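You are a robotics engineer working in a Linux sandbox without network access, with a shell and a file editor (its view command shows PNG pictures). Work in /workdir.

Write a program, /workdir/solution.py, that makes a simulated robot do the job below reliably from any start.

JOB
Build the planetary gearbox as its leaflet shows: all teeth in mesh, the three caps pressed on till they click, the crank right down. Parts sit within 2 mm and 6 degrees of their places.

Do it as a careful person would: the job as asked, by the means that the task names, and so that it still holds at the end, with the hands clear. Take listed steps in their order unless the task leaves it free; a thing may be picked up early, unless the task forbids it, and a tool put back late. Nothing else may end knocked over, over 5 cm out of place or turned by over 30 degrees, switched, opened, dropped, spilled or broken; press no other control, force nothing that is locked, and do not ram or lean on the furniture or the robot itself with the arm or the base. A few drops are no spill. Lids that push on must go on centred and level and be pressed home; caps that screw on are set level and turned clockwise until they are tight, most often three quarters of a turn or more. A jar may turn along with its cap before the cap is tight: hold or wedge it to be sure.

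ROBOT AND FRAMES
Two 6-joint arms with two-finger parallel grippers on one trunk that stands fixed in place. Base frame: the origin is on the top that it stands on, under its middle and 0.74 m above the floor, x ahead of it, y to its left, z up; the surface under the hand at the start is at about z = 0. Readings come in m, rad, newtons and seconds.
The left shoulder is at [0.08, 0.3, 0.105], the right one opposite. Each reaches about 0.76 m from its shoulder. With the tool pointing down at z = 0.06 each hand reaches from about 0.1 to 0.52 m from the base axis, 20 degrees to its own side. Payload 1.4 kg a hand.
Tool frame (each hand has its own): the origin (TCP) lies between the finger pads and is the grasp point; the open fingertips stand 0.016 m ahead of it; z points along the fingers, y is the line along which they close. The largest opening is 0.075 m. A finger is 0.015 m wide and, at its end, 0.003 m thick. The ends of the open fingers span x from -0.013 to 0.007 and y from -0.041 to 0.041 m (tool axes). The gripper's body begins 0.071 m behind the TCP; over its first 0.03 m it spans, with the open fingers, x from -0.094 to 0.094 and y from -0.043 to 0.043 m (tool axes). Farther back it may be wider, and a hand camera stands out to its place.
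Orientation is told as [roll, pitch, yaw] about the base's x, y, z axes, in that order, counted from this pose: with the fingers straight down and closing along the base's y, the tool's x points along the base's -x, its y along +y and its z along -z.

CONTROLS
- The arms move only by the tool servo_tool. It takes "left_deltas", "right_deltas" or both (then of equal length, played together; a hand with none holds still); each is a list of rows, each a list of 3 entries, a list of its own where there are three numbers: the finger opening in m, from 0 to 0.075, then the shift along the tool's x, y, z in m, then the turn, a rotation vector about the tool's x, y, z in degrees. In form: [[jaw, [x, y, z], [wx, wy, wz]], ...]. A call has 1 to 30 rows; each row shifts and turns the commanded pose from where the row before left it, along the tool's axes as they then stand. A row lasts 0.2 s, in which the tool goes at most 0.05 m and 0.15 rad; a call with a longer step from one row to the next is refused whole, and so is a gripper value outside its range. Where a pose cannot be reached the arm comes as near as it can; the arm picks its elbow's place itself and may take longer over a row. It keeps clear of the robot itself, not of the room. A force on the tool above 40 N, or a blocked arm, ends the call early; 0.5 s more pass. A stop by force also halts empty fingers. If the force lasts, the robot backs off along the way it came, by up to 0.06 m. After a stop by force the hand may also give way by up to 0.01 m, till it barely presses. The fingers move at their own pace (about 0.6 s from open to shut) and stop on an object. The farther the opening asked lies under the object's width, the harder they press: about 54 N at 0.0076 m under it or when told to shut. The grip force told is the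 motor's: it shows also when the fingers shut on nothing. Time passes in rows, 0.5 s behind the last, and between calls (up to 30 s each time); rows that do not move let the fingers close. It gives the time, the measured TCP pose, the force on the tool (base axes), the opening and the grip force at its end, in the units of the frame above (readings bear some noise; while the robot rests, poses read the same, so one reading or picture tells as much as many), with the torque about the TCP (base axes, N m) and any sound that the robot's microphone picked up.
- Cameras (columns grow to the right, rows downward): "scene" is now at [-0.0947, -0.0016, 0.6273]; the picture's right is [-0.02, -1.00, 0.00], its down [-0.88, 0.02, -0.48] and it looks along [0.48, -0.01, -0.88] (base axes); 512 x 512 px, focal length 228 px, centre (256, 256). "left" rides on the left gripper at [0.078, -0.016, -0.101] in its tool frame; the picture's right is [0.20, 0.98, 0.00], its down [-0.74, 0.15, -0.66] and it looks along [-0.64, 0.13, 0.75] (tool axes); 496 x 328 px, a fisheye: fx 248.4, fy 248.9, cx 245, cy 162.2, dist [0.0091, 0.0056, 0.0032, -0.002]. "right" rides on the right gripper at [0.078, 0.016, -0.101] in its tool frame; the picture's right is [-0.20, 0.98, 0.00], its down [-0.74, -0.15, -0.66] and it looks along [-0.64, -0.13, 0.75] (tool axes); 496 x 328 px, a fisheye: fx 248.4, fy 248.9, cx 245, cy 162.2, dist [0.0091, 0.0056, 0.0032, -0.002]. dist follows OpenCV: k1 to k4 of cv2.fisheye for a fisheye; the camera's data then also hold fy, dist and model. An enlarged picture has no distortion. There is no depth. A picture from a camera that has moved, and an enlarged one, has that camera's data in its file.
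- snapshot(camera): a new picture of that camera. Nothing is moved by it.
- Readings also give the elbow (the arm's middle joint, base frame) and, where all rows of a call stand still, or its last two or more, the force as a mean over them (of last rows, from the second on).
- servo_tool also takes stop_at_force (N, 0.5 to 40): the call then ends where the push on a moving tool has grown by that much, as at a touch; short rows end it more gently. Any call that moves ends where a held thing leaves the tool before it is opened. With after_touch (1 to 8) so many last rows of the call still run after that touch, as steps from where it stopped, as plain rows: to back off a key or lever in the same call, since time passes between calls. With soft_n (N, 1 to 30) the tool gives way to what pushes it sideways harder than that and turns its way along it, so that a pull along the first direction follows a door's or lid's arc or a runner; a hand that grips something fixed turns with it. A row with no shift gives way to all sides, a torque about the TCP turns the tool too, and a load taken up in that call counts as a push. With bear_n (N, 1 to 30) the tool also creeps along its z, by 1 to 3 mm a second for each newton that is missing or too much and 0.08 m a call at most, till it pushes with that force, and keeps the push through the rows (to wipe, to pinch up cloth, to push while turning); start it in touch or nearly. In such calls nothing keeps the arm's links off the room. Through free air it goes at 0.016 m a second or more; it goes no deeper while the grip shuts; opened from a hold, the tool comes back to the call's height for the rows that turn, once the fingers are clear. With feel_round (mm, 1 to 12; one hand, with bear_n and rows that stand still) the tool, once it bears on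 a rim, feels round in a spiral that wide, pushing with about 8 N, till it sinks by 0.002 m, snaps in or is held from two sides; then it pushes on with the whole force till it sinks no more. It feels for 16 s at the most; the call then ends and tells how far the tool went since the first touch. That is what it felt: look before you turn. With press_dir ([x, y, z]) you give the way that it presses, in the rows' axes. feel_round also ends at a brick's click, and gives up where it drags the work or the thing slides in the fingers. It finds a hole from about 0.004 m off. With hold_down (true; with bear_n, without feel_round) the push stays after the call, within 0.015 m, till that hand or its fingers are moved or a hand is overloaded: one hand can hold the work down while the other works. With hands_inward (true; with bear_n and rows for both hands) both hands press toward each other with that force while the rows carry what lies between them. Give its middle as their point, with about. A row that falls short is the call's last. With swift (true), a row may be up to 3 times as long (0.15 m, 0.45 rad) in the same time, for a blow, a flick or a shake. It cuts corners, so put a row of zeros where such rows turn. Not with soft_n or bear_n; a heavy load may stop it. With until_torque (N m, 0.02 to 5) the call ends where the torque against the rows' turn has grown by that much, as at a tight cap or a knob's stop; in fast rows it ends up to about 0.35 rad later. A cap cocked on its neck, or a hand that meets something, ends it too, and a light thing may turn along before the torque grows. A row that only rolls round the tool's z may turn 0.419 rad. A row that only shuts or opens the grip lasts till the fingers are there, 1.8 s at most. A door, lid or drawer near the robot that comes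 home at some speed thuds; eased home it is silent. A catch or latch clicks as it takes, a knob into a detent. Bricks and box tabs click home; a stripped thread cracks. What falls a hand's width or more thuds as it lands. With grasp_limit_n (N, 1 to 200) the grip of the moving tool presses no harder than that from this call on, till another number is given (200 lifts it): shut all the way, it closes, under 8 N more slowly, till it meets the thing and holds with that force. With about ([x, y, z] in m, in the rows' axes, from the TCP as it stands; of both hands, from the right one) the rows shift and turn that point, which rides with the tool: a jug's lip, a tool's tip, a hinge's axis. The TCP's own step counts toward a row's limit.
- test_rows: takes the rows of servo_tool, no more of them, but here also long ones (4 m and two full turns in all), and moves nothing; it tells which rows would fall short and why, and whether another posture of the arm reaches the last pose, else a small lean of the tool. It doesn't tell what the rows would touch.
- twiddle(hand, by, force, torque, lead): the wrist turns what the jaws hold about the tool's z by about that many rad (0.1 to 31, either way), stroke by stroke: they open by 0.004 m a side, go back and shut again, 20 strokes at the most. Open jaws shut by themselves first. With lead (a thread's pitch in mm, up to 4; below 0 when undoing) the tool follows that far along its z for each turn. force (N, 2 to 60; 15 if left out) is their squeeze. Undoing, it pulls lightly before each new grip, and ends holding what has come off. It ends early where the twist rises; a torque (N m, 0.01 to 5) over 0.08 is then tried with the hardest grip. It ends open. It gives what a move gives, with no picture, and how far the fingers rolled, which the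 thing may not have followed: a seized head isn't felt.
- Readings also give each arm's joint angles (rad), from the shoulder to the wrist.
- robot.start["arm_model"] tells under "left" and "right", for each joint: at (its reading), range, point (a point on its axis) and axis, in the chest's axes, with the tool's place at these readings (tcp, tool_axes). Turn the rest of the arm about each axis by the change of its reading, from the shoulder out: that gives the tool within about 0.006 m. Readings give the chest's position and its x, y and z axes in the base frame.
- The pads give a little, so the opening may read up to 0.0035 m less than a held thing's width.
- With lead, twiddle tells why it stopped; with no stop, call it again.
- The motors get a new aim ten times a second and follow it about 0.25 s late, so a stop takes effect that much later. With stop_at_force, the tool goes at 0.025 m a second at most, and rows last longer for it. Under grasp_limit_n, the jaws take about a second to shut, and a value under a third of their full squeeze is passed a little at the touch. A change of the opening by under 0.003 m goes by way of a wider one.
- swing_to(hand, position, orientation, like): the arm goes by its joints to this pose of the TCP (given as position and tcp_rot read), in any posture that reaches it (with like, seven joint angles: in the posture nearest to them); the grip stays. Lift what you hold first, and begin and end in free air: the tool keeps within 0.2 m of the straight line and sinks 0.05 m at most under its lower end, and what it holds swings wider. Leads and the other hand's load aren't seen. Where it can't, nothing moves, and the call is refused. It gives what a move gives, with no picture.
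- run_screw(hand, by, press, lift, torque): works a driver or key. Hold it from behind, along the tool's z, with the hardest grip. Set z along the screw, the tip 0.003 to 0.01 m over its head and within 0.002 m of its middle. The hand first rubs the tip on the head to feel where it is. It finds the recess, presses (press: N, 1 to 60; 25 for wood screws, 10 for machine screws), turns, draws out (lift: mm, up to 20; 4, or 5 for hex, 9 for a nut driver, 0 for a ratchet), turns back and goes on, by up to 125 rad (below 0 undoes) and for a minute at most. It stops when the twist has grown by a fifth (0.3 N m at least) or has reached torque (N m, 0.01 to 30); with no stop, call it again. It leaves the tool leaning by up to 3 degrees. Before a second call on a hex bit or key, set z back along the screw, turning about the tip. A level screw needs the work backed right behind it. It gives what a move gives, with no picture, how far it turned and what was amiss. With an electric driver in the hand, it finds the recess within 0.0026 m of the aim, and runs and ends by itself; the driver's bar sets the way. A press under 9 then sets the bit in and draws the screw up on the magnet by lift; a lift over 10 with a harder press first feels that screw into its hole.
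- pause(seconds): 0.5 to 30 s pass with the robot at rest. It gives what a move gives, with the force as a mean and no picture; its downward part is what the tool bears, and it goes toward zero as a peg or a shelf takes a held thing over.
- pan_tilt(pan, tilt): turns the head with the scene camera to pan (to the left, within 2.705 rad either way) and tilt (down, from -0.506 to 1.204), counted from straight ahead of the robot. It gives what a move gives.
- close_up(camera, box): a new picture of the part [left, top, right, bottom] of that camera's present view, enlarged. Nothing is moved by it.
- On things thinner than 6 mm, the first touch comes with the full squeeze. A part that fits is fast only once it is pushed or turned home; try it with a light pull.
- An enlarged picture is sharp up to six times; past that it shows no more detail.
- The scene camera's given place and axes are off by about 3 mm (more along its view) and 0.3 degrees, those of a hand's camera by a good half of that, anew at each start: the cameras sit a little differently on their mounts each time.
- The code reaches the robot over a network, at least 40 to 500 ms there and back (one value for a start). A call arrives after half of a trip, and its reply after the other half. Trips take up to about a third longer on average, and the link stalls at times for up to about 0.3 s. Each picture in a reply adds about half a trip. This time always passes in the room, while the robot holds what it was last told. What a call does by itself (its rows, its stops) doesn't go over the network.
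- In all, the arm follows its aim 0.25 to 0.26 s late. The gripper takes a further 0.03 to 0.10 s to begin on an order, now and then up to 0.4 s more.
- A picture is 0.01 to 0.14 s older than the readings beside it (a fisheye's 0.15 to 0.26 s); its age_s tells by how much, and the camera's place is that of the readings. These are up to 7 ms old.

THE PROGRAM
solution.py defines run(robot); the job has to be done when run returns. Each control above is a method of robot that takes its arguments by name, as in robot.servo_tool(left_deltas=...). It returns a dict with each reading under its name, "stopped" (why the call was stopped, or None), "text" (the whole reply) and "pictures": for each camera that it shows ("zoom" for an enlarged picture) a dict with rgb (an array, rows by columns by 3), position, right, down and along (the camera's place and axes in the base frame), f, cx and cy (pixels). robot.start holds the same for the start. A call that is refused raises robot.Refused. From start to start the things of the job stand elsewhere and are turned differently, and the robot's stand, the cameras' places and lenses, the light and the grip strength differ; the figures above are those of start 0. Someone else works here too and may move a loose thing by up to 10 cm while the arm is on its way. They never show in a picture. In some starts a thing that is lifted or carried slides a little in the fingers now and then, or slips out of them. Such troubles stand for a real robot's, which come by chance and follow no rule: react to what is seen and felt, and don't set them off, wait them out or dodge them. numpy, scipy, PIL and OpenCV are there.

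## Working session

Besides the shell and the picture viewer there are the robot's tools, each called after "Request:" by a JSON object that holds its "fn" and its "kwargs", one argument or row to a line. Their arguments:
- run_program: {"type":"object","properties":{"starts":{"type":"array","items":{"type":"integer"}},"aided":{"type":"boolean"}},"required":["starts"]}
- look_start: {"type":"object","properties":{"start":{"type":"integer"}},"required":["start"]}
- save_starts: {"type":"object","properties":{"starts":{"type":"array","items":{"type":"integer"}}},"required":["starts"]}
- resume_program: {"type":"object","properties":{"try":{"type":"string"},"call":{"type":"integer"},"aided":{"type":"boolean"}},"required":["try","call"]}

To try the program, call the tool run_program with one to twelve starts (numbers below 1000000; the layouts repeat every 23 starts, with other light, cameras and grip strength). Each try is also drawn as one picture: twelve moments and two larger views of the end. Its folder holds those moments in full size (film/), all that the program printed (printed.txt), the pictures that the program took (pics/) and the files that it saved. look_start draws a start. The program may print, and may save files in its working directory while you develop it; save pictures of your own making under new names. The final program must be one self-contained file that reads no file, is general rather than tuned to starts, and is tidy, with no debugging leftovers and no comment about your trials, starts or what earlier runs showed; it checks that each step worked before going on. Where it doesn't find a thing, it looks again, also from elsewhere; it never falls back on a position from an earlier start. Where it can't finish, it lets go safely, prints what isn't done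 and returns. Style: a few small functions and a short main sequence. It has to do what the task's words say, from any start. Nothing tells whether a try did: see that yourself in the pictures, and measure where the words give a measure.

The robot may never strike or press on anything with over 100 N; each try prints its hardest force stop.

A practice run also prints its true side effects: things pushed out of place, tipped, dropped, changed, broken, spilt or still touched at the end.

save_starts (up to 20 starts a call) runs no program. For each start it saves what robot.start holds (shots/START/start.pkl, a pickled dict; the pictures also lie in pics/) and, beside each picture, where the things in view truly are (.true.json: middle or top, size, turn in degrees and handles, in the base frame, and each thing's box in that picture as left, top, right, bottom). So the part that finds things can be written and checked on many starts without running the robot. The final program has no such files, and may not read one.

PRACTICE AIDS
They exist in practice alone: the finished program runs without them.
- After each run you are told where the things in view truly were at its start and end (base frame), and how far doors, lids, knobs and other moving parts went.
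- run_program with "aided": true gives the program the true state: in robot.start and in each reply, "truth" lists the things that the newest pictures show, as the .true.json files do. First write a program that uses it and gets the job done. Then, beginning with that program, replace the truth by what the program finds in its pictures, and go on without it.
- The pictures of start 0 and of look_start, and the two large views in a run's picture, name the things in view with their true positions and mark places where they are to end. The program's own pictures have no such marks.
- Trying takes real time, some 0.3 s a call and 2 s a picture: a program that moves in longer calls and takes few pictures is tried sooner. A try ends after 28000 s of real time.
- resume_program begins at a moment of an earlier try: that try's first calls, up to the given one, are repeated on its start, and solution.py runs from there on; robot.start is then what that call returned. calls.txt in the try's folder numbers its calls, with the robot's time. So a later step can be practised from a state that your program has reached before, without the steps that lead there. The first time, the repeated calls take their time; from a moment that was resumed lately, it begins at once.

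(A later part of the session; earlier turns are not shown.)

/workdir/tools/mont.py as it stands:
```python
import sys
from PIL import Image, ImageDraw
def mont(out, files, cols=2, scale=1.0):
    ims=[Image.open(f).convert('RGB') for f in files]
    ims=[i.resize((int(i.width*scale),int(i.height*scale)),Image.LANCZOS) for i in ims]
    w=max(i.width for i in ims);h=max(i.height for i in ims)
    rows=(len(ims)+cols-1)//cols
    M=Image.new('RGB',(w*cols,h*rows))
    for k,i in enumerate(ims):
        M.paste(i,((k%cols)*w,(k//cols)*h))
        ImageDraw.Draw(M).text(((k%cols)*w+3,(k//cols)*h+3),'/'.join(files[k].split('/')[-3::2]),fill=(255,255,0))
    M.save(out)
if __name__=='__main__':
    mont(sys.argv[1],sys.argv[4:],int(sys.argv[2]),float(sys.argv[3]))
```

View /workdir/tmp/a.png

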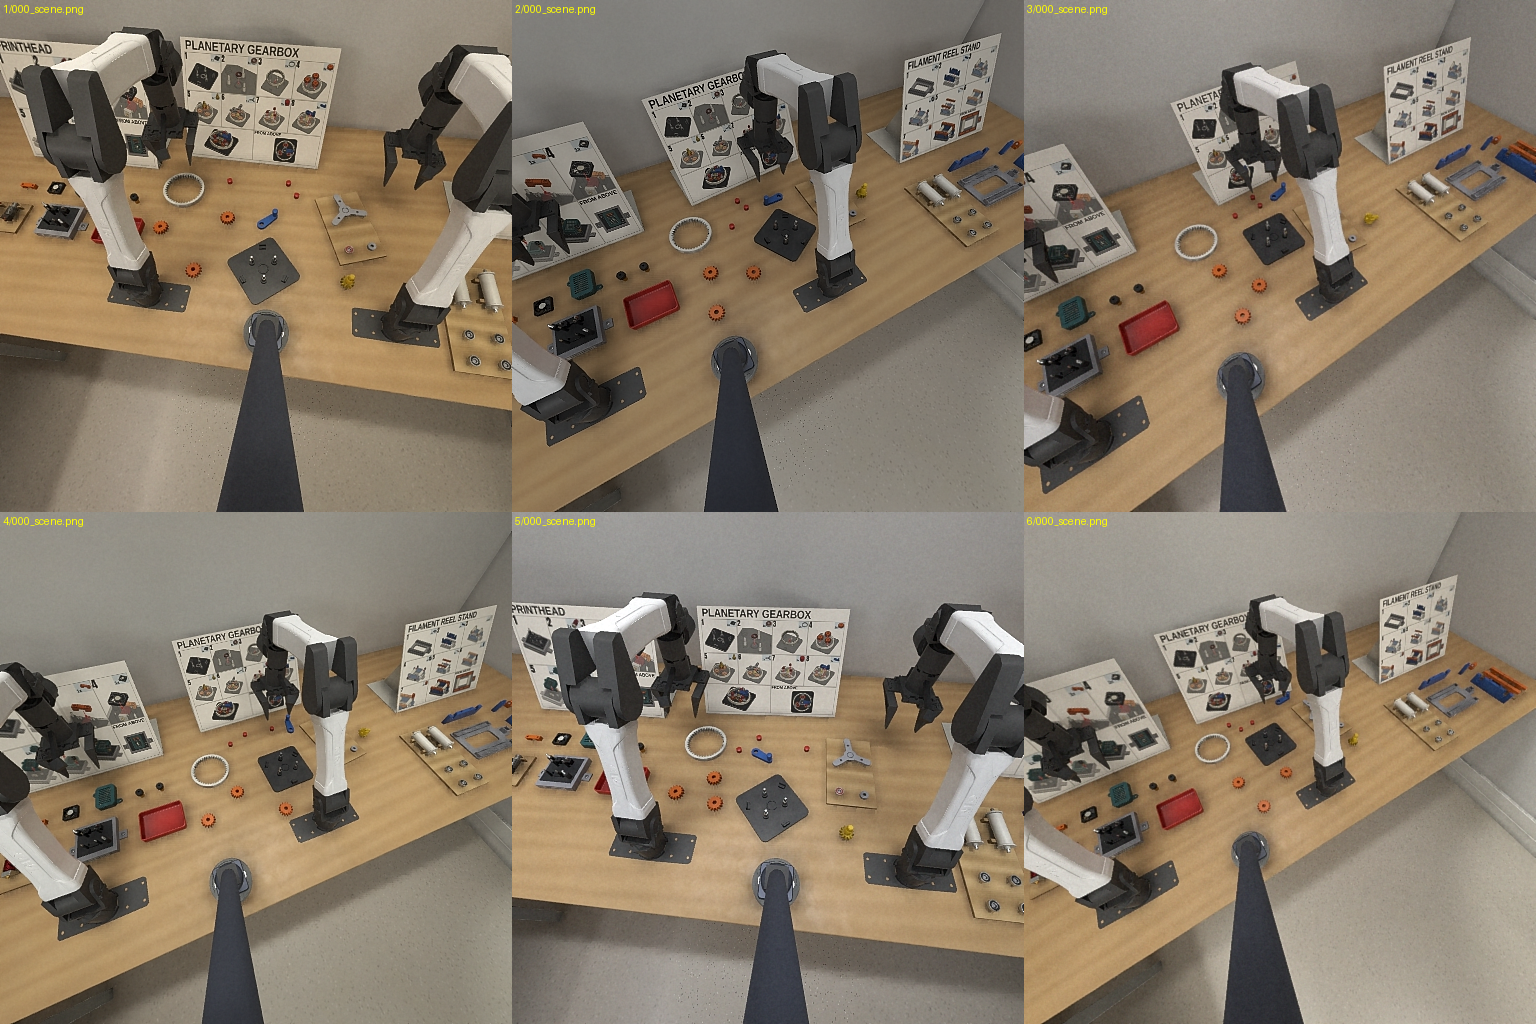

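```bash
cd /workdir; cat > solution.py <<'EOF'
import numpy as np, time, pickle, os
from scipy.spatial.transform import Rotation as Rot
R0=np.diag([-1.,1,-1])
def pose(r,h):
    return np.array(r[h+'_position']), Rot.from_euler('xyz',r[h+'_tcp_rot']).as_matrix()@R0
def run(robot):
    print(os.getcwd(), os.cpu_count())
    print(robot.start['truth'][:2] if isinstance(robot.start['truth'],list) else robot.start['truth'])
    p,R=pose(robot.start,'right')
    cmd=[p,R]
    def go(p1,R1,jaw=0.075,still=0,**k):
        p,R=cmd
        w=Rot.from_matrix(R.T@R1).as_rotvec()
        n=int(max(1,np.ceil(np.linalg.norm(p1-p)/0.03),np.ceil(np.linalg.norm(w)/0.12)))
        rows=[]
        for i in range(n):
            Ri=R@Rot.from_rotvec(w*i/n).as_matrix()
            rows.append([jaw,(Ri.T@(p1-p)/n).tolist(),np.degrees(w/n).tolist()])
        rows+=[[jaw,[0,0,0],[0,0,0]]]*still
        t=time.time()
        r=robot.servo_tool(right_deltas=rows,**k)
        cmd[:]=[p1,R1]
        q,Q=pose(r,'right')
        print('%.1fs'%(time.time()-t),r['time'],'err',np.round((q-p1)*1e3,1),np.round(np.degrees(Rot.from_matrix(Q@R1.T).as_rotvec()),2),r['right_wrist_force'],r['right_joint angles'],r['stopped'],list(r['pictures']))
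        return r
    P=np.array([0.24,-0.08,0.09])
    r=go(P,R0)
    print(r['text'],r.keys())
    print(repr(r['right_position']),repr(r['right_tcp_rot']))
    go(P,R0);go(P,R0)
    for ax in range(3):
        for s in (1,1,1,1,-1,-1,-1,-1):
            P=P+np.eye(3)[ax]*0.001*s
            go(P,R0)
    t=time.time();r=robot.snapshot(camera='right');print(time.time()-t, r['text'])
    t=time.time();r=robot.close_up(camera='right',box=[150,0,350,200]);print(time.time()-t, r['text'],{k:(v if k!='rgb' else v.shape) for k,v in r['pictures']['zoom'].items()})
    t=time.time();r=robot.close_up(camera='right',box=[200,40,290,100]);print(time.time()-t, r['text'],{k:(v if k!='rgb' else v.shape) for k,v in r['pictures']['zoom'].items()})
    t=time.time();r=robot.close_up(camera='right',box=[50,0,450,300]);print(time.time()-t, r['text'],{k:(v if k!='rgb' else v.shape) for k,v in r['pictures']['zoom'].items()})
    r=robot.test_rows(right_deltas=[[0.07,[0,0,-0.1],[0,0,0]],[0.07,[0,0,-0.1],[0,0,0]],[0.07,[0,0,-0.1],[0,0,0]]]);print(r)
EOF
```

```text
(no output)
```

Request:
{"fn": "run_program", "kwargs": {
  "starts": [0],
  "aided": true
}}

```text
start 0: the program ran to its end; ended at 31 s after 32 calls; force stops 0; side effects: none; picture: runs/003_start0/film.png
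truly, at the start (base frame, m): gearbox base middle [0.24, -0.063, 0.023], turned -105.0 degrees; red-sealed bearing middle [0.294, -0.247, 0.022], turned -79.0 degrees; ring gear middle [0.422, 0.123, 0.007], turned -81.0 degrees; planet gear middle [0.205, 0.071, 0.007], turned -161.0 degrees; planet gear middle [0.224, 0.162, 0.007], turned -74.0 degrees; planet gear middle [0.097, 0.141, 0.007], turned 34.0 degrees; sun gear middle [0.237, -0.236, 0.025], turned -102.0 degrees; three-armed carrier middle [0.43, -0.252, 0.022], turned -71.0 degrees; crank middle [0.431, -0.133, 0.017], turned 154.0 degrees; post cap middle [0.357, -0.024, 0.007], turned -100.0 degrees; post cap middle [0.472, 0.022, 0.007], turned 52.0 degrees; post cap middle [0.41, -0.001, 0.007], turned -124.0 degrees; thumb nut middle [0.33, 0.325, 0.015], turned -90.0 degrees; gearbox parts board middle [0.377, -0.265, 0.012], turned -79.0 degrees; thumb nut middle [0.33, 0.385, 0.015], turned -90.0 degrees; reject tray middle [0.22, 0.335, 0.013], turned -90.0 degrees
truly, at the end (base frame, m): gearbox base middle [0.24, -0.063, 0.023], turned -105.0 degrees; red-sealed bearing middle [0.294, -0.247, 0.022], turned -79.0 degrees; ring gear middle [0.422, 0.123, 0.007], turned -81.0 degrees; planet gear middle [0.205, 0.071, 0.007], turned -161.0 degrees; planet gear middle [0.224, 0.162, 0.007], turned -74.0 degrees; planet gear middle [0.097, 0.141, 0.007], turned 34.0 degrees; sun gear middle [0.237, -0.236, 0.025], turned -102.0 degrees; three-armed carrier middle [0.43, -0.252, 0.022], turned -71.0 degrees; crank middle [0.431, -0.133, 0.017], turned 154.0 degrees; post cap middle [0.357, -0.024, 0.007], turned -100.0 degrees; post cap middle [0.472, 0.022, 0.007], turned 52.0 degrees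; post cap middle [0.41, -0.001, 0.007], turned -124.0 degrees; thumb nut middle [0.33, 0.325, 0.015], turned -90.0 degrees; thumb nut middle [0.33, 0.385, 0.015], turned -90.0 degrees; reject tray middle [0.22, 0.335, 0.013], turned -90.0 degrees; slatted cowl middle [0.36, 0.485, 0.01], turned -90.0 degrees
last pose from here)', 'right hand would fall short': 'row 1, 2, 3 (row 1: joint 4 at its end (1 is at the shoulder); short by 0.015 m and 0.0 rad; no clear posture reaches the last pose from here)', 'truth': [{'name': 'gearbox base', 'centre': [0.24, -0.063, 0.023], 'size': [0.144, 0.144, 0.045], 'yaw': -105.0, 'tilt': 0, 'foot_top_z': [0.0, 0.045]}, {'name': 'red-sealed bearing', 'centre': [0.294, -0.247, 0.022], 'size': [0.022, 0.022, 0.007], 'yaw': -79.0, 'tilt': 0, 'foot_top_z': [0.018, 0.025]}, {'name': 'ring gear', 'centre': [0.422, 0.123, 0.007], 'size': [0.124, 0.124, 0.014], 'yaw': -81.0, 'tilt': 0, 'foot_top_z': [0.0, 0.014]}, {'name': 'planet gear', 'centre': [0.205, 0.071, 0.007], 'size': [0.042, 0.042, 0.014], 'yaw': -161.0, 'tilt': 0, 'foot_top_z': [0.0, 0.014]}, {'name': 'planet gear', 'centre': [0.224, 0.162, 0.007], 'size': [0.042, 0.042, 0.014], 'yaw': -74.0, 'tilt': 0, 'foot_top_z': [0.0, 0.014]}, {'name': 'planet gear', 'centre': [0.097, 0.141, 0.007], 'size': [0.042, 0.042, 0.014], 'yaw': 34.0, 'tilt': 0, 'foot_top_z': [0.0, 0.014]}, {'name': 'sun gear', 'centre': [0.237, -0.236, 0.025], 'size': [0.034, 0.034, 0.054], 'yaw': -102.0, 'tilt': 28, 'foot_top_z': [-0.008, 0.059]}, {'name': 'three-armed carrier', 'centre': [0.43, -0.252, 0.022], 'size': [0.108, 0.096, 0.005], 'yaw': -71.0, 'tilt': 0, 'foot_top_z': [0.019, 0.024]}, {'name': 'crank', 'centre': [0.431, -0.133, 0.017], 'size': [0.07, 0.026, 0.033], 'yaw': 154.0, 'tilt': 0, 'foot_top_z':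 [0.0, 0.033]}, {'name': 'post cap', 'centre': [0.357, -0.024, 0.007], 'size': [0.016, 0.016, 0.013], 'yaw': -100.0, 'tilt': 0, 'foot_top_z': [0.0, 0.013]}, {'name': 'post cap', 'centre': [0.472, 0.022, 0.007], 'size': [0.016, 0.016, 0.013], 'yaw': 52.0, 'tilt': 0, 'foot_top_z': [0.0, 0.013]}, {'name': 'post cap', 'centre': [0.41, -0.001, 0.007], 'size': [0.016, 0.016, 0.013], 'yaw': -124.0, 'tilt': 0, 'foot_top_z': [0.0, 0.013]}, {'name': 'thumb nut', 'centre': [0.33, 0.325, 0.015], 'size': [0.022, 0.022, 0.029], 'yaw': -90.0, 'tilt': 0, 'foot_top_z': [0.0, 0.029]}, {'name': 'thumb nut', 'centre': [0.33, 0.385, 0.015], 'size': [0.022, 0.022, 0.029], 'yaw': -90.0, 'tilt': 0, 'foot_top_z': [0.0, 0.029]}, {'name': 'reject tray', 'centre': [0.22, 0.335, 0.013], 'size': [0.12, 0.085, 0.025], 'yaw': -90.0, 'tilt': 0, 'foot_top_z': [0.0, 0.025]}, {'name': 'slatted cowl', 'centre': [0.36, 0.485, 0.01], 'size': [0.085, 0.074, 0.019], 'yaw': -90.0, 'tilt': 0, 'foot_top_z': [0.0, 0.019]}], 'pictures': {}}
```

```bash
cd /workdir; head -c 6500 runs/002_start0/printed.txt; ls runs/002_start0/pics
```

```text
head: cannot open 'runs/002_start0/printed.txt' for reading: No such file or directory
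ls: cannot access 'runs/002_start0/pics': No such file or directory
```

```bash
cd /workdir; head -c 8000 runs/003_start0/printed.txt; ls runs/003_start0/pics
```

```text
/workdir/runs/003_start0 2
[{'name': 'gearbox base', 'centre': [0.24, -0.063, 0.023], 'size': [0.144, 0.144, 0.045], 'yaw': -105.0, 'tilt': 0, 'foot_top_z': [0.0, 0.045]}, {'name': 'red-sealed bearing', 'centre': [0.294, -0.247, 0.022], 'size': [0.022, 0.022, 0.007], 'yaw': -79.0, 'tilt': 0, 'foot_top_z': [0.018, 0.025]}]
1.5s 2.5 err [0.  2.1 1.6] [0.29 0.57 0.23] [2.4, 0.0, -0.2] [0.777, 0.178, 0.0, 1.766, 1.201, 1.56, 0.773] None []
time: 2.5
left_position: [0.3965, 0.2951, 0.1083]
left_tcp_rot: [-0.009, 0.016, 0.002]
left_wrist_force: [0.0, -0.1, -0.3]
left_torque: [-0.03, -0.02, -0.02]
left_finger_gap: 0.075
left_finger_force: 0.1
left_joint angles: [0.009, 0.438, 0.0, 1.356, 1.363, 1.562, 0.01]
left_elbow: [0.1919, 0.299, 0.3439]
right_position: [0.24, -0.0779, 0.0916]
right_tcp_rot: [0.005, 0.01, 0.004]
right_wrist_force: [2.4, 0.0, -0.2]
right_torque: [0.02, 0.02, 0.05]
right_finger_gap: 0.075
right_finger_force: 0.1
right_joint angles: [0.777, 0.178, 0.0, 1.766, 1.201, 1.56, 0.773]
right_elbow: [0.1082, -0.2531, 0.3649]
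right joints allow a turn about the tool's z of: [1.222, -2.967]
chest position: [-0.0001, -0.0001, 0.1049]
chest axes: [[1.0, 0.0, 0.0], [0.0, 1.0, 0.0], [0.0, 0.0, 1.0]]
head pan, tilt: [-0.024, 1.066] dict_keys(['stopped', 'text', 'time', 'left_position', 'left_tcp_rot', 'left_wrist_force', 'left_torque', 'left_finger_gap', 'left_finger_force', 'left_joint angles', 'left_elbow', 'right_position', 'right_tcp_rot', 'right_wrist_force', 'right_torque', 'right_finger_gap', 'right_finger_force', 'right_joint angles', 'right_elbow', "right joints allow a turn about the tool's z of", 'chest position', 'chest axes', 'head pan, tilt', 'truth', 'pictures'])
[0.24, -0.0779, 0.0916] [0.005, 0.01, 0.004]
0.5s 3.5 err [-0.5  2.2  1.6] [0.17 0.57 0.23] [1.2, 1.4, 0.7] [0.777, 0.178, 0.0, 1.766, 1.203, 1.56, 0.773] None []
0.5s 4.5 err [-0.5  2.2  1.5] [0.17 0.69 0.23] [1.6, 1.3, 0.1] [0.777, 0.178, 0.0, 1.768, 1.203, 1.56, 0.773] None []
0.6s 5.5 err [-1.1  1.8  1.4] [0.17 0.69 0.23] [1.3, 0.9, 1.4] [0.775, 0.178, 0.0, 1.768, 1.203, 1.56, 0.773] None []
1.2s 6.5 err [-2.   1.7  1.3] [0.17 0.69 0.11] [1.1, -0.1, -0.5] [0.775, 0.178, 0.0, 1.768, 1.203, 1.56, 0.773] None []
0.5s 7.5 err [-2.5  1.3  1.2] [0.17 0.69 0.11] [0.7, -0.1, 0.2] [0.773, 0.178, 0.0, 1.768, 1.203, 1.56, 0.771] None []
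0.5s 8.5 err [-3.2  1.   1.2] [ 0.17  0.69 -0.  ] [-0.2, -0.2, -0.1] [0.771, 0.178, 0.0, 1.768, 1.203, 1.56, 0.771] None []
0.5s 9.5 err [-2.5  1.4  1.4] [ 0.17  0.63 -0.  ] [1.3, 0.1, 1.3] [0.773, 0.176, 0.0, 1.768, 1.201, 1.56, 0.771] None []
0.5s 10.5 err [-1.5  1.3  1.3] [ 0.17  0.69 -0.  ] [0.6, 0.5, 0.2] [0.773, 0.176, 0.0, 1.768, 1.201, 1.56, 0.771] None []
0.9s 11.5 err [-1.5  1.7  1.2] [0.23 0.69 0.17] [1.0, -0.3, 0.3] [0.777, 0.176, 0.0, 1.77, 1.203, 1.56, 0.773] None []
0.5s 12.5 err [-1.   1.3  0.7] [0.11 0.8  0.23] [1.8, 1.3, 0.3] [0.777, 0.176, 0.0, 1.772, 1.201, 1.56, 0.773] None []
0.5s 13.5 err [-1.2  0.4  0.7] [0.11 0.8  0.23] [0.5, 0.3, -0.8] [0.777, 0.176, 0.0, 1.772, 1.203, 1.56, 0.773] None []
0.5s 14.4 err [-1.3 -0.4  0.6] [0.11 0.8  0.23] [1.5, -0.7, 1.1] [0.778, 0.178, 0.0, 1.772, 1.201, 1.56, 0.775] None []
0.5s 15.4 err [-1.3 -0.9  0.3] [0.11 0.69 0.23] [0.1, -0.2, -0.2] [0.778, 0.178, 0.0, 1.772, 1.199, 1.56, 0.775] None []
0.5s 16.4 err [-1.7 -0.9  0.1] [0.23 0.69 0.23] [-0.3, -0.5, -0.4] [0.782, 0.178, 0.0, 1.772, 1.199, 1.56, 0.778] None []
0.9s 17.4 err [-1.7  0.1  0.2] [0.23 0.69 0.23] [1.5, -0.1, 0.0] [0.782, 0.178, 0.0, 1.772, 1.199, 1.56, 0.778] None []
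0.5s 18.5 err [-1.3  0.7  0.2] [0.23 0.69 0.11] [0.4, 1.4, 0.3] [0.78, 0.176, 0.0, 1.773, 1.199, 1.56, 0.778] None []
0.5s 19.4 err [-1.   1.1  0.3] [0.23 0.69 0.11] [0.9, 0.0, 0.1] [0.778, 0.176, 0.0, 1.773, 1.199, 1.56, 0.777] None []
0.8s 20.6 err [-1.1  2.   0.2] [ 0.11  0.69 -0.  ] [1.3, 1.0, 0.0] [0.778, 0.176, 0.0, 1.773, 1.199, 1.56, 0.778] None []
0.5s 21.6 err [-1.2  1.8 -0.7] [ 0.11  0.69 -0.  ] [-0.3, 1.4, 0.4] [0.778, 0.176, 0.0, 1.773, 1.199, 1.56, 0.777] None []
1.0s 22.6 err [-1.2  1.8 -1.7] [ 0.11  0.69 -0.  ] [0.7, -0.2, 1.0] [0.778, 0.176, 0.0, 1.773, 1.199, 1.56, 0.777] None []
0.6s 23.6 err [-1.2  1.6 -2.6] [ 0.11  0.69 -0.  ] [1.2, 0.2, -0.3] [0.778, 0.176, 0.0, 1.773, 1.201, 1.56, 0.777] None []
0.6s 24.6 err [-1.5  1.8 -3.6] [0.11 0.8  0.11] [-0.4, 0.3, -0.9] [0.778, 0.176, 0.0, 1.773, 1.201, 1.56, 0.778] None []
0.6s 25.6 err [-1.5  1.8 -2.5] [0.11 0.8  0.11] [0.1, 0.7, -0.4] [0.778, 0.176, 0.0, 1.773, 1.201, 1.56, 0.778] None []
0.6s 26.6 err [-1.2  1.3 -1.6] [ 0.11  0.69 -0.  ] [1.5, 1.2, 0.6] [0.777, 0.176, 0.0, 1.773, 1.201, 1.56, 0.777] None []
1.1s 27.6 err [-1.6  1.8 -0.7] [0.11 0.69 0.11] [0.3, -0.3, -1.0] [0.778, 0.176, 0.0, 1.773, 1.199, 1.56, 0.778] None []
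0.7s 28.6 err [-1.3  1.2 -0.7] [ 0.11  0.8  -0.  ] [0.2, -0.1, 0.7] [0.777, 0.176, 0.0, 1.778, 1.197, 1.56, 0.777] None []
1.6132850646972656 taken
1.351851224899292 2.00 times; it has an f, cx and cy of its own {'position': array([ 0.1629, -0.0619,  0.1921]), 'right': array([ 0.2037,  0.9791, -0.0022]), 'down': array([ 0.7461, -0.1538,  0.6479]), 'along': array([ 0.6339, -0.1336, -0.7618]), 'f': 495.9, 'cx': 233.7, 'cy': 409.7, 'age_s': 0.195, 'rgb': (496, 496, 3)}
1.3067550659179688 5.02 times; it has an f, cx and cy of its own {'position': array([ 0.1629, -0.0619,  0.1921]), 'right': array([ 0.2037,  0.9791, -0.0022]), 'down': array([ 0.7461, -0.1538,  0.6479]), 'along': array([ 0.6339, -0.1336, -0.7618]), 'f': 1246.3, 'cx': 247.8, 'cy': 742.8, 'age_s': 0.192, 'rgb': (496, 496, 3)}
1.2891876697540283 0.79 times; it has an f, cx and cy of its own {'position': array([ 0.1629, -0.0619,  0.1921]), 'right': array([ 0.2037,  0.9791, -0.0023]), 'down': array([ 0.7461, -0.1538,  0.6479]), 'along': array([ 0.6339, -0.1336, -0.7618]), 'f': 196.3, 'cx': 237.2, 'cy': 268.5, 'age_s': 0.206, 'rgb': (496, 496, 3)}
{'stopped': None, 'text': 'right hand would fall short: row 1, 2, 3 (row 1: joint 4 at its end (1 is at the shoulder); short by 0.015 m and 0.0 rad; no clear posture reaches the last pose from here)', 'right hand would fall short': 'row 1, 2, 3 (row 1: joint 4 at its end (1 is at the shoulder); short by 0.015 m and 0.0 rad; no clear posture reaches the last pose from here)', 'truth': [{'name': 'gearbox base', 'centre': [0.24, -0.063, 0.023], 'size': [0.144, 0.144, 0.045], 'yaw': -105.0, 'tilt': 0, 'foot_top_z': [0.0, 0.045]}, {'name': 'red-sealed bearing', 'centre': [0.294, -0.247, 0.022], 'size': [0.022, 0.022, 0.007], 'yaw': -79.0, 'tilt': 0, 'foot_top_z': [0.018, 0.025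]}, {'name': 'ring gear', 'centre': [0.422, 0.123, 0.007], 'size': [0.124, 0.124, 0.014], 'yaw': -81.0, 'tilt': 0, 'foot_top_z': [0.0, 0.014]}, {'name': 'planet gear', 'centre': [0.205, 0.071, 0.007], 'size': [0.042, 0.042, 0.014], 'yaw': -161.0, 'tilt': 0, 'foot_top_z': [0.0, 0.014]}, {'name': 'planet gear', 'centre': [0.224, 0.162, 0.007], 'size': [0.042, 0.042, 0.014], 'yaw': -74.0, 'tilt': 0, 'foot_top_z': [0.0, 0.014]}, {'name': 'planet gear', 'centre': [0.097, 0.141, 0.007], 'size': [0.042, 0.042, 0.014], 'yaw': 34.0, 'tilt': 0, 'foot_top_z': [0.0, 0.014]}, {'name': 'sun gear', 'centre': [0.237, -0.236, 0.025], 'size': [0.034, 0.034, 0.054], 'yaw': -102.0, 'tilt': 28, 'foot_top_z': [-0.008, 0.059]}, {'name': 'three-armed carrier', 'centre': [0.43, -0.252, 0.022], 'size': [0.108, 0.096, 0.005], 'yaw': -71.0, 'tilt': 0, 'foot_top_z': [0.019, 0.024]}, {'name': 'crank', 'centre': [0.431, -0.133, 0.017], 'size': [0.07, 0.026, 0.033], 'yaw': 154.0, 'tilt': 0, 'foot_top_z': [0.0, 0.033]}, {'name': 'post cap', 'centre': [0.357, -0.024, 0.007], 'size': [0.016, 0.016, 0.013], 'yaw': -100.0, 'tilt': 0, 'foot_top_z': [0.0, 0.013]}, {'name': 'post cap', 'centre': [0.472, 0.022, 0.007], 'size': [0.016, 0.016, 0.013], 'yaw': 52.0, 'tilt': 0, 'foot_top_z': [0.0, 0.013]}, {'name': 'post cap', 'centre': [0.41, -0.001, 0.007], 'size': [0.016, 0.016, 0.013], 'yaw': -124.0, 'tilt': 0, 'foot_top_z': [0.0, 0.013]}, {'name': 'thumb 000_left.json
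000_left.png
000_right.json
000_right.png
000_scene.json
000_scene.png
033_right.json
033_right.png
034_zoom.json
034_zoom.png
035_zoom.json
035_zoom.png
036_zoom.json
036_zoom.png
```

```bash
cd /workdir; python3 tools/mont.py tmp/a.png 2 1 runs/003_start0/pics/03*.png; python3 -c "
import pickle
for s in range(12):
    d=pickle.load(open(f'shots/{s}/start.pkl','rb'))
    print(s,[(k,v['f'],v.get('fy'),v['cx'],v['cy'],v['rgb'].shape[:2]) for k,v in d['pictures'].items()], d['pictures']['scene']['position'], d['head pan, tilt'], d['chest position'], d['right_position'])
"
```

```text
0 [('scene', 228.3, None, 256.0, 256.0, (512, 512)), ('right', 248.4, 248.9, 245.0, 162.2, (328, 496)), ('left', 248.4, 248.9, 245.0, 162.2, (328, 496))] [-0.0947 -0.0016  0.6273] [-0.024, 1.066] [-0.0001, -0.0001, 0.1049] [0.3986, -0.2952, 0.1234]
1 [('scene', 258.5, None, 256.0, 256.0, (512, 512)), ('right', 248.4, 248.9, 245.0, 162.2, (328, 496)), ('left', 248.4, 248.9, 245.0, 162.2, (328, 496))] [-0.0987  0.0086  0.624 ] [0.14, 1.119] [0.0001, 0.0001, 0.1049] [0.3967, -0.2955, 0.1188]
2 [('scene', 252.6, None, 256.0, 256.0, (512, 512)), ('right', 248.4, 248.9, 245.0, 162.2, (328, 496)), ('left', 248.4, 248.9, 245.0, 162.2, (328, 496))] [-0.1008 -0.0303  0.6284] [-0.473, 1.051] [-0.0001, 0.0, 0.1051] [0.3969, -0.296, 0.119]
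3 [('scene', 256.8, None, 256.0, 256.0, (512, 512)), ('right', 248.4, 248.9, 245.0, 162.2, (328, 496)), ('left', 248.4, 248.9, 245.0, 162.2, (328, 496))] [-0.1024 -0.0373  0.6306] [-0.574, 1.018] [-0.0, 0.0001, 0.1049] [0.3984, -0.2956, 0.1192]
4 [('scene', 228.8, None, 256.0, 256.0, (512, 512)), ('right', 248.4, 248.9, 245.0, 162.2, (328, 496)), ('left', 248.4, 248.9, 245.0, 162.2, (328, 496))] [-0.0941 -0.0254  0.6329] [-0.368, 0.984] [-0.0001, -0.0001, 0.1051] [0.3989, -0.2957, 0.1191]
5 [('scene', 260.9, None, 256.0, 256.0, (512, 512)), ('right', 248.4, 248.9, 245.0, 162.2, (328, 496)), ('left', 248.4, 248.9, 245.0, 162.2, (328, 496))] [-0.0911  0.0069  0.6313] [0.099, 1.007] [0.0, 0.0, 0.1051] [0.3971, -0.2958, 0.1191]
6 [('scene', 208.9, None, 256.0, 256.0, (512, 512)), ('right', 248.4, 248.9, 245.0, 162.2, (328, 496)), ('left', 248.4, 248.9, 245.0, 162.2, (328, 496))] [-0.1032 -0.0326  0.6274] [-0.522, 1.065] [0.0001, 0.0001, 0.105] [0.3959, -0.2953, 0.1203]
7 [('scene', 196.2, None, 256.0, 256.0, (512, 512)), ('right', 248.4, 248.9, 245.0, 162.2, (328, 496)), ('left', 248.4, 248.9, 245.0, 162.2, (328, 496))] [-0.1046 -0.0354  0.6276] [-0.569, 1.061] [0.0001, -0.0001, 0.1049] [0.3971, -0.2952, 0.1194]
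8 [('scene', 259.0, None, 256.0, 256.0, (512, 512)), ('right', 248.4, 248.9, 245.0, 162.2, (328, 496)), ('left', 248.4, 248.9, 245.0, 162.2, (328, 496))] [-0.0937 -0.03    0.6354] [-0.424, 0.949] [0.0001, -0.0, 0.1049] [0.3966, -0.2963, 0.1191]
9 [('scene', 258.6, None, 256.0, 256.0, (512, 512)), ('right', 248.4, 248.9, 245.0, 162.2, (328, 496)), ('left', 248.4, 248.9, 245.0, 162.2, (328, 496))] [-0.1042 -0.0189  0.6216] [-0.326, 1.159] [0.0001, 0.0, 0.1051] [0.3931, -0.2986, 0.1232]
10 [('scene', 252.5, None, 256.0, 256.0, (512, 512)), ('right', 248.4, 248.9, 245.0, 162.2, (328, 496)), ('left', 248.4, 248.9, 245.0, 162.2, (328, 496))] [-0.0935 -0.0062  0.6287] [-0.093, 1.045] [-0.0001, -0.0001, 0.1051] [0.3975, -0.2957, 0.1188]
11 [('scene', 232.1, None, 256.0, 256.0, (512, 512)), ('right', 248.4, 248.9, 245.0, 162.2, (328, 496)), ('left', 248.4, 248.9, 245.0, 162.2, (328, 496))] [-0.0884 -0.0226  0.6386] [-0.305, 0.908] [-0.0001, -0.0001, 0.105] [0.3969, -0.2951, 0.1189]
```

View /workdir/tmp/a.png

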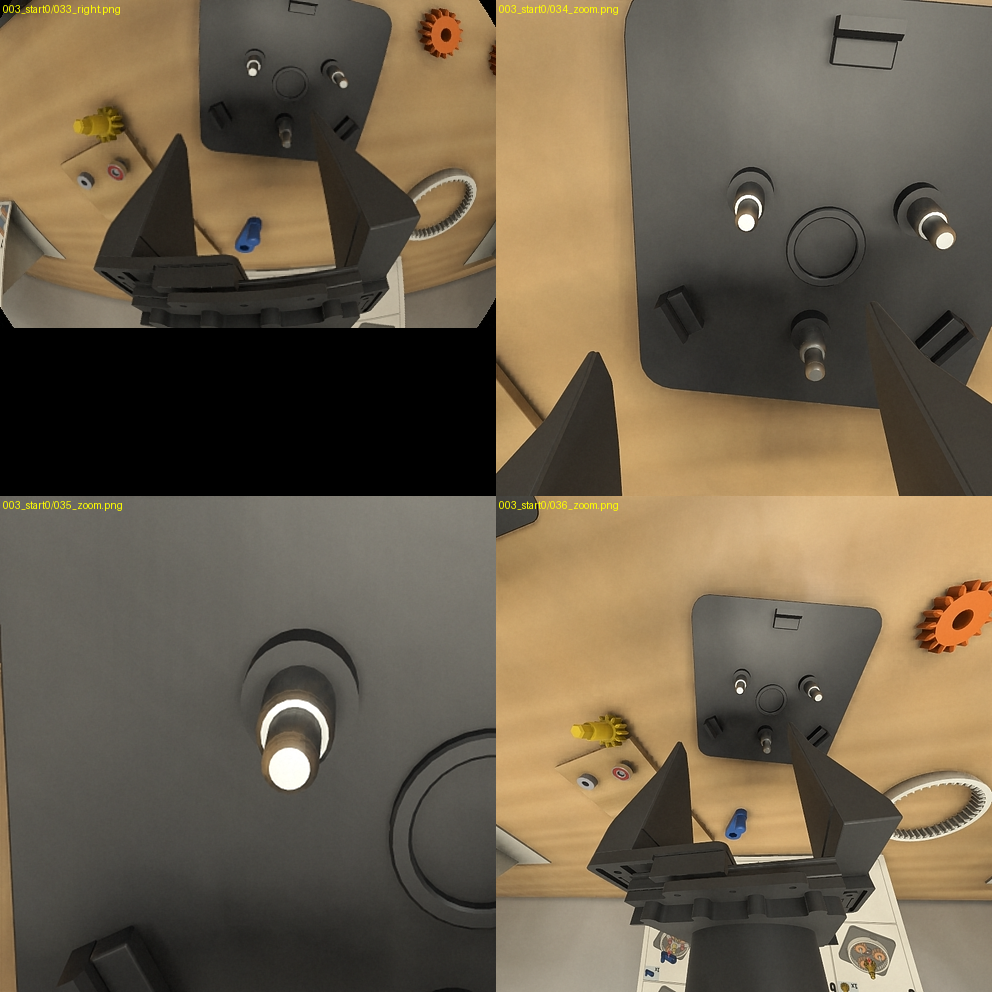

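```bash
cd /workdir
cat > solution.py <<'EOF'
import numpy as np, time, pickle, os, cv2
from scipy.spatial.transform import Rotation as Rot
R0=np.diag([-1.,1,-1])
def pose(r,h):
    return np.array(r[h+'_position']), Rot.from_euler('xyz',r[h+'_tcp_rot']).as_matrix()@R0
def proj(pic,P):
    v=np.array([pic['right'],pic['down'],pic['along']])@(np.array(P)-pic['position'])
    if 'dist' in pic:
        r=np.hypot(v[0],v[1]);t=np.arctan2(r,v[2]);k=pic['dist']
        t=t*(1+k[0]*t**2+k[1]*t**4+k[2]*t**6+k[3]*t**8)
        return np.array([pic['cx']+pic['f']*t*v[0]/r,pic['cy']+pic['fy']*t*v[1]/r])
    return np.array([pic['cx']+pic['f']*v[0]/v[2],pic['cy']+pic['f']*v[1]/v[2]])
def run(robot):
    cmd={h:list(pose(robot.start,h)) for h in('left','right')}
    log=[];last={}
    def go(h,p1,R1,jaw=0.075,still=0,**k):
        p,R=cmd[h];p1=np.array(p1)
        w=Rot.from_matrix(R.T@R1).as_rotvec()
        n=int(max(1,np.ceil(np.linalg.norm(p1-p)/0.03),np.ceil(np.linalg.norm(w)/0.12)))
        rows=[]
        for i in range(n):
            Ri=R@Rot.from_rotvec(w*i/n).as_matrix()
            rows.append([jaw,(Ri.T@(p1-p)/n).tolist(),np.degrees(w/n).tolist()])
        rows+=[[jaw,[0,0,0],[0,0,0]]]*(still+2)
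        r=robot.servo_tool(**{h+'_deltas':rows},**k)
        cmd[h]=[p1,R1];last.update(r)
        if r['stopped']:print(r['stopped'])
        return r
    def shot(tag,cam,P,size,pic):
        c=proj(pic,P);H,W=pic['rgb'].shape[:2]
        box=[max(0,c[0]-size/2),max(0,c[1]-size/2),min(W,c[0]+size/2),min(H,c[1]+size/2)]
        r=robot.close_up(camera=cam,box=[float(b) for b in box])
        log.append((tag,cam,box,r['pictures']['zoom'],{k:v for k,v in last.items() if k not in('truth','pictures','text')}))
    def snap(tag,cam):
        pic=robot.snapshot(camera=cam)['pictures'][cam]
        log.append((tag,cam,None,pic,{k:v for k,v in last.items() if k not in('truth','pictures','text')}))
        return pic
    def ori(yaw,pitch=0,roll=0): return Rot.from_euler('xyz',[roll,pitch,yaw],degrees=True).as_matrix()@R0
    T={}
    for t in robot.start['truth']:T.setdefault(t['name'].split()[-1] if t['name'].startswith(('gearbox','red','three','post')) else t['name'].split()[0],[]).append(np.array(t['centre']))
    def view(h,tag,P,yaw,pitch,z,back,size):
        R=ori(yaw,pitch)
        p=np.array([P[0]-back*np.cos(np.radians(yaw)),P[1]-back*np.sin(np.radians(yaw)),z])
        go(h,[*cmd[h][0][:2],0.1],cmd[h][1]);go(h,[*p[:2],0.1],R);go(h,p,R)
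        pic=snap(tag,h)
        for s in size: shot(tag,h,P,s,pic)
        return pic
    B=T['base'][0]
    for yaw,pitch,z,back in((70,0,0.085,0),(20,0,0.085,-0.02),(120,0,0.085,0.02),(70,-30,0.06,0.07)):
        view('right','base',B,yaw,pitch,z,back,(230,110))
    for yaw,pitch,z,back in((60,0,0.09,-0.02),(60,-25,0.05,0.06),(120,0,0.05,0.05)):
        view('right','sun',T['sun'][0],yaw,pitch,z,back,(120,))
    for yaw,pitch,z,back in((40,0,0.06,-0.02),(40,-30,0.05,0.05)):
        view('right','bearing',T['bearing'][0],yaw,pitch,z,back,(85,240))
    for yaw,pitch,z,back in((20,0,0.07,-0.03),(20,-30,0.06,0.05)):
        view('right','carrier',T['carrier'][0],yaw,pitch,z,back,(200,100))
    go('right',[*cmd['right'][0][:2],0.1],cmd['right'][1]);go('right',[0.35,-0.3,0.1],R0)
    for yaw,pitch,z,back in((-40,0,0.075,-0.03),(-40,-30,0.06,0.05)):
        view('left','crank',T['crank'][0],yaw,pitch,z,back,(150,))
    for yaw,pitch,z,back in((-30,0,0.05,0.0),(-30,-35,0.04,0.03)):
        view('left','cap',T['cap'][0],yaw,pitch,z,back,(80,))
    for yaw,pitch,z,back in((-30,0,0.05,-0.035),(-30,-35,0.05,0.03)):
        view('left','planet',T['planet'][1],yaw,pitch,z,back,(110,))
    for yaw,pitch,z,back in((-10,0,0.08,-0.02),(-10,-30,0.05,0.03)):
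        view('left','ring',T['ring'][0],yaw,pitch,z,back,(220,100))
    go('left',[0.3,0.2,0.12],R0)
    sc=robot.start['pictures']['scene']
    for yaw,jaw in((-90,0.075),(-90,0.0),(-20,0.0),(-20,0.03)):
        go('left',[0.36,0.12,0.12],ori(yaw),jaw,3)
        shot('finger','scene',[0.36,0.12,0.15],80,sc)
        pic=snap('finger','left');shot('finger','left',[0.36,0.12,0.11],100,pic)
    pickle.dump(log,open('log.pkl','wb'))
EOF
```

```text
(no output)
```

Request:
{"fn": "run_program", "kwargs": {
  "starts": [5],
  "aided": true
}}

```text
start 5: the program ran to its end; ended at 119 s after 124 calls; force stops 0; side effects: none; picture: runs/004_start5/film.png
truly, at the start (base frame, m): gearbox base middle [0.189, 0.026, 0.023], turned -51.0 degrees; red-sealed bearing middle [0.241, -0.147, 0.022], turned -91.0 degrees; ring gear middle [0.373, 0.242, 0.007], turned -75.0 degrees; planet gear middle [0.18, 0.174, 0.007], turned -80.0 degrees; planet gear middle [0.255, 0.192, 0.007], turned -80.0 degrees; planet gear middle [0.201, 0.284, 0.007], turned 105.0 degrees; sun gear middle [0.133, -0.161, 0.027], turned -15.0 degrees; three-armed carrier middle [0.373, -0.181, 0.022], turned -83.0 degrees; crank middle [0.345, 0.069, 0.017], turned -119.0 degrees; post cap middle [0.358, 0.139, 0.007], turned -144.0 degrees; post cap middle [0.41, 0.086, 0.007], turned 108.0 degrees; post cap middle [0.382, -0.061, 0.007], turned -110.0 degrees; thumb nut middle [0.33, 0.425, 0.015], turned -90.0 degrees; gearbox parts board middle [0.318, -0.182, 0.012], turned -91.0 degrees; thumb nut middle [0.33, 0.485, 0.015], turned -90.0 degrees; reject tray middle [0.22, 0.435, 0.013], turned -90.0 degrees
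truly, at the end (base frame, m): gearbox base middle [0.189, 0.026, 0.023], turned -51.0 degrees; red-sealed bearing middle [0.241, -0.147, 0.022], turned -91.0 degrees; ring gear middle [0.373, 0.242, 0.007], turned -75.0 degrees; planet gear middle [0.18, 0.174, 0.007], turned -80.0 degrees; planet gear middle [0.255, 0.192, 0.007], turned -80.0 degrees; planet gear middle [0.201, 0.284, 0.007], turned 105.0 degrees; sun gear middle [0.133, -0.161, 0.027], turned -15.0 degrees; three-armed carrier middle [0.373, -0.181, 0.022], turned -83.0 degrees; crank middle [0.345, 0.069, 0.017], turned -119.0 degrees; post cap middle [0.358, 0.139, 0.007], turned -144.0 degrees; post cap middle [0.41, 0.086, 0.007], turned 108.0 degrees; post cap middle [0.382, -0.061, 0.007], turned -110.0 degrees; gearbox parts board middle [0.318, -0.182, 0.012], turned -91.0 degrees; reel roller middle [0.172, -0.45, 0.03], turned -90.0 degrees; thumb nut middle [0.33, 0.425, 0.015], turned -90.0 degrees; gearbox leaflet middle [0.605, 0.067, 0.133], turned -87.0 degrees
```

```bash
cd /workdir; ls runs; python3 -c "
import pickle,glob
from PIL import Image
L=pickle.load(open(glob.glob('runs/*_start5/log.pkl')[0],'rb'))
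import os;os.makedirs('geo',exist_ok=True)
for i,l in enumerate(L):
    Image.fromarray(l[3]['rgb']).save(f'geo/{i:02d}.png')
print([(i,l[0],round(l[3]['f'])) for i,l in enumerate(L) if l[2]])
"
```

```text
001_start0
003_start0
004_start5
[(1, 'base', 422), (2, 'base', 998), (4, 'base', 421), (5, 'base', 928), (7, 'base', 426), (8, 'base', 1045), (10, 'base', 439), (11, 'base', 1061), (13, 'sun', 842), (15, 'sun', 910), (17, 'sun', 937), (19, 'bearing', 1081), (20, 'bearing', 395), (22, 'bearing', 1280), (23, 'bearing', 399), (25, 'carrier', 489), (26, 'carrier', 1025), (28, 'carrier', 505), (29, 'carrier', 1137), (31, 'crank', 679), (33, 'crank', 730), (35, 'cap', 1417), (37, 'cap', 1449), (39, 'planet', 885), (41, 'planet', 930), (43, 'ring', 444), (44, 'ring', 958), (46, 'ring', 444), (47, 'ring', 981), (48, 'finger', 1670), (50, 'finger', 1176), (51, 'finger', 1670), (53, 'finger', 1176), (54, 'finger', 1670), (56, 'finger', 1002), (57, 'finger', 1670), (59, 'finger', 994)]
```

```bash
cd /workdir; python3 tools/mont.py tmp/a.png 3 1 geo/{10,11,08,13,15,17,19,22,23}.png;  python3 tools/mont.py tmp/b.png 3 1 geo/{25,28,31,33,35,37,39,41,46}.png; python3 tools/mont.py tmp/c.png 3 1 geo/{48,51,54,57,52,53}.png
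```

```text
(no output)
```

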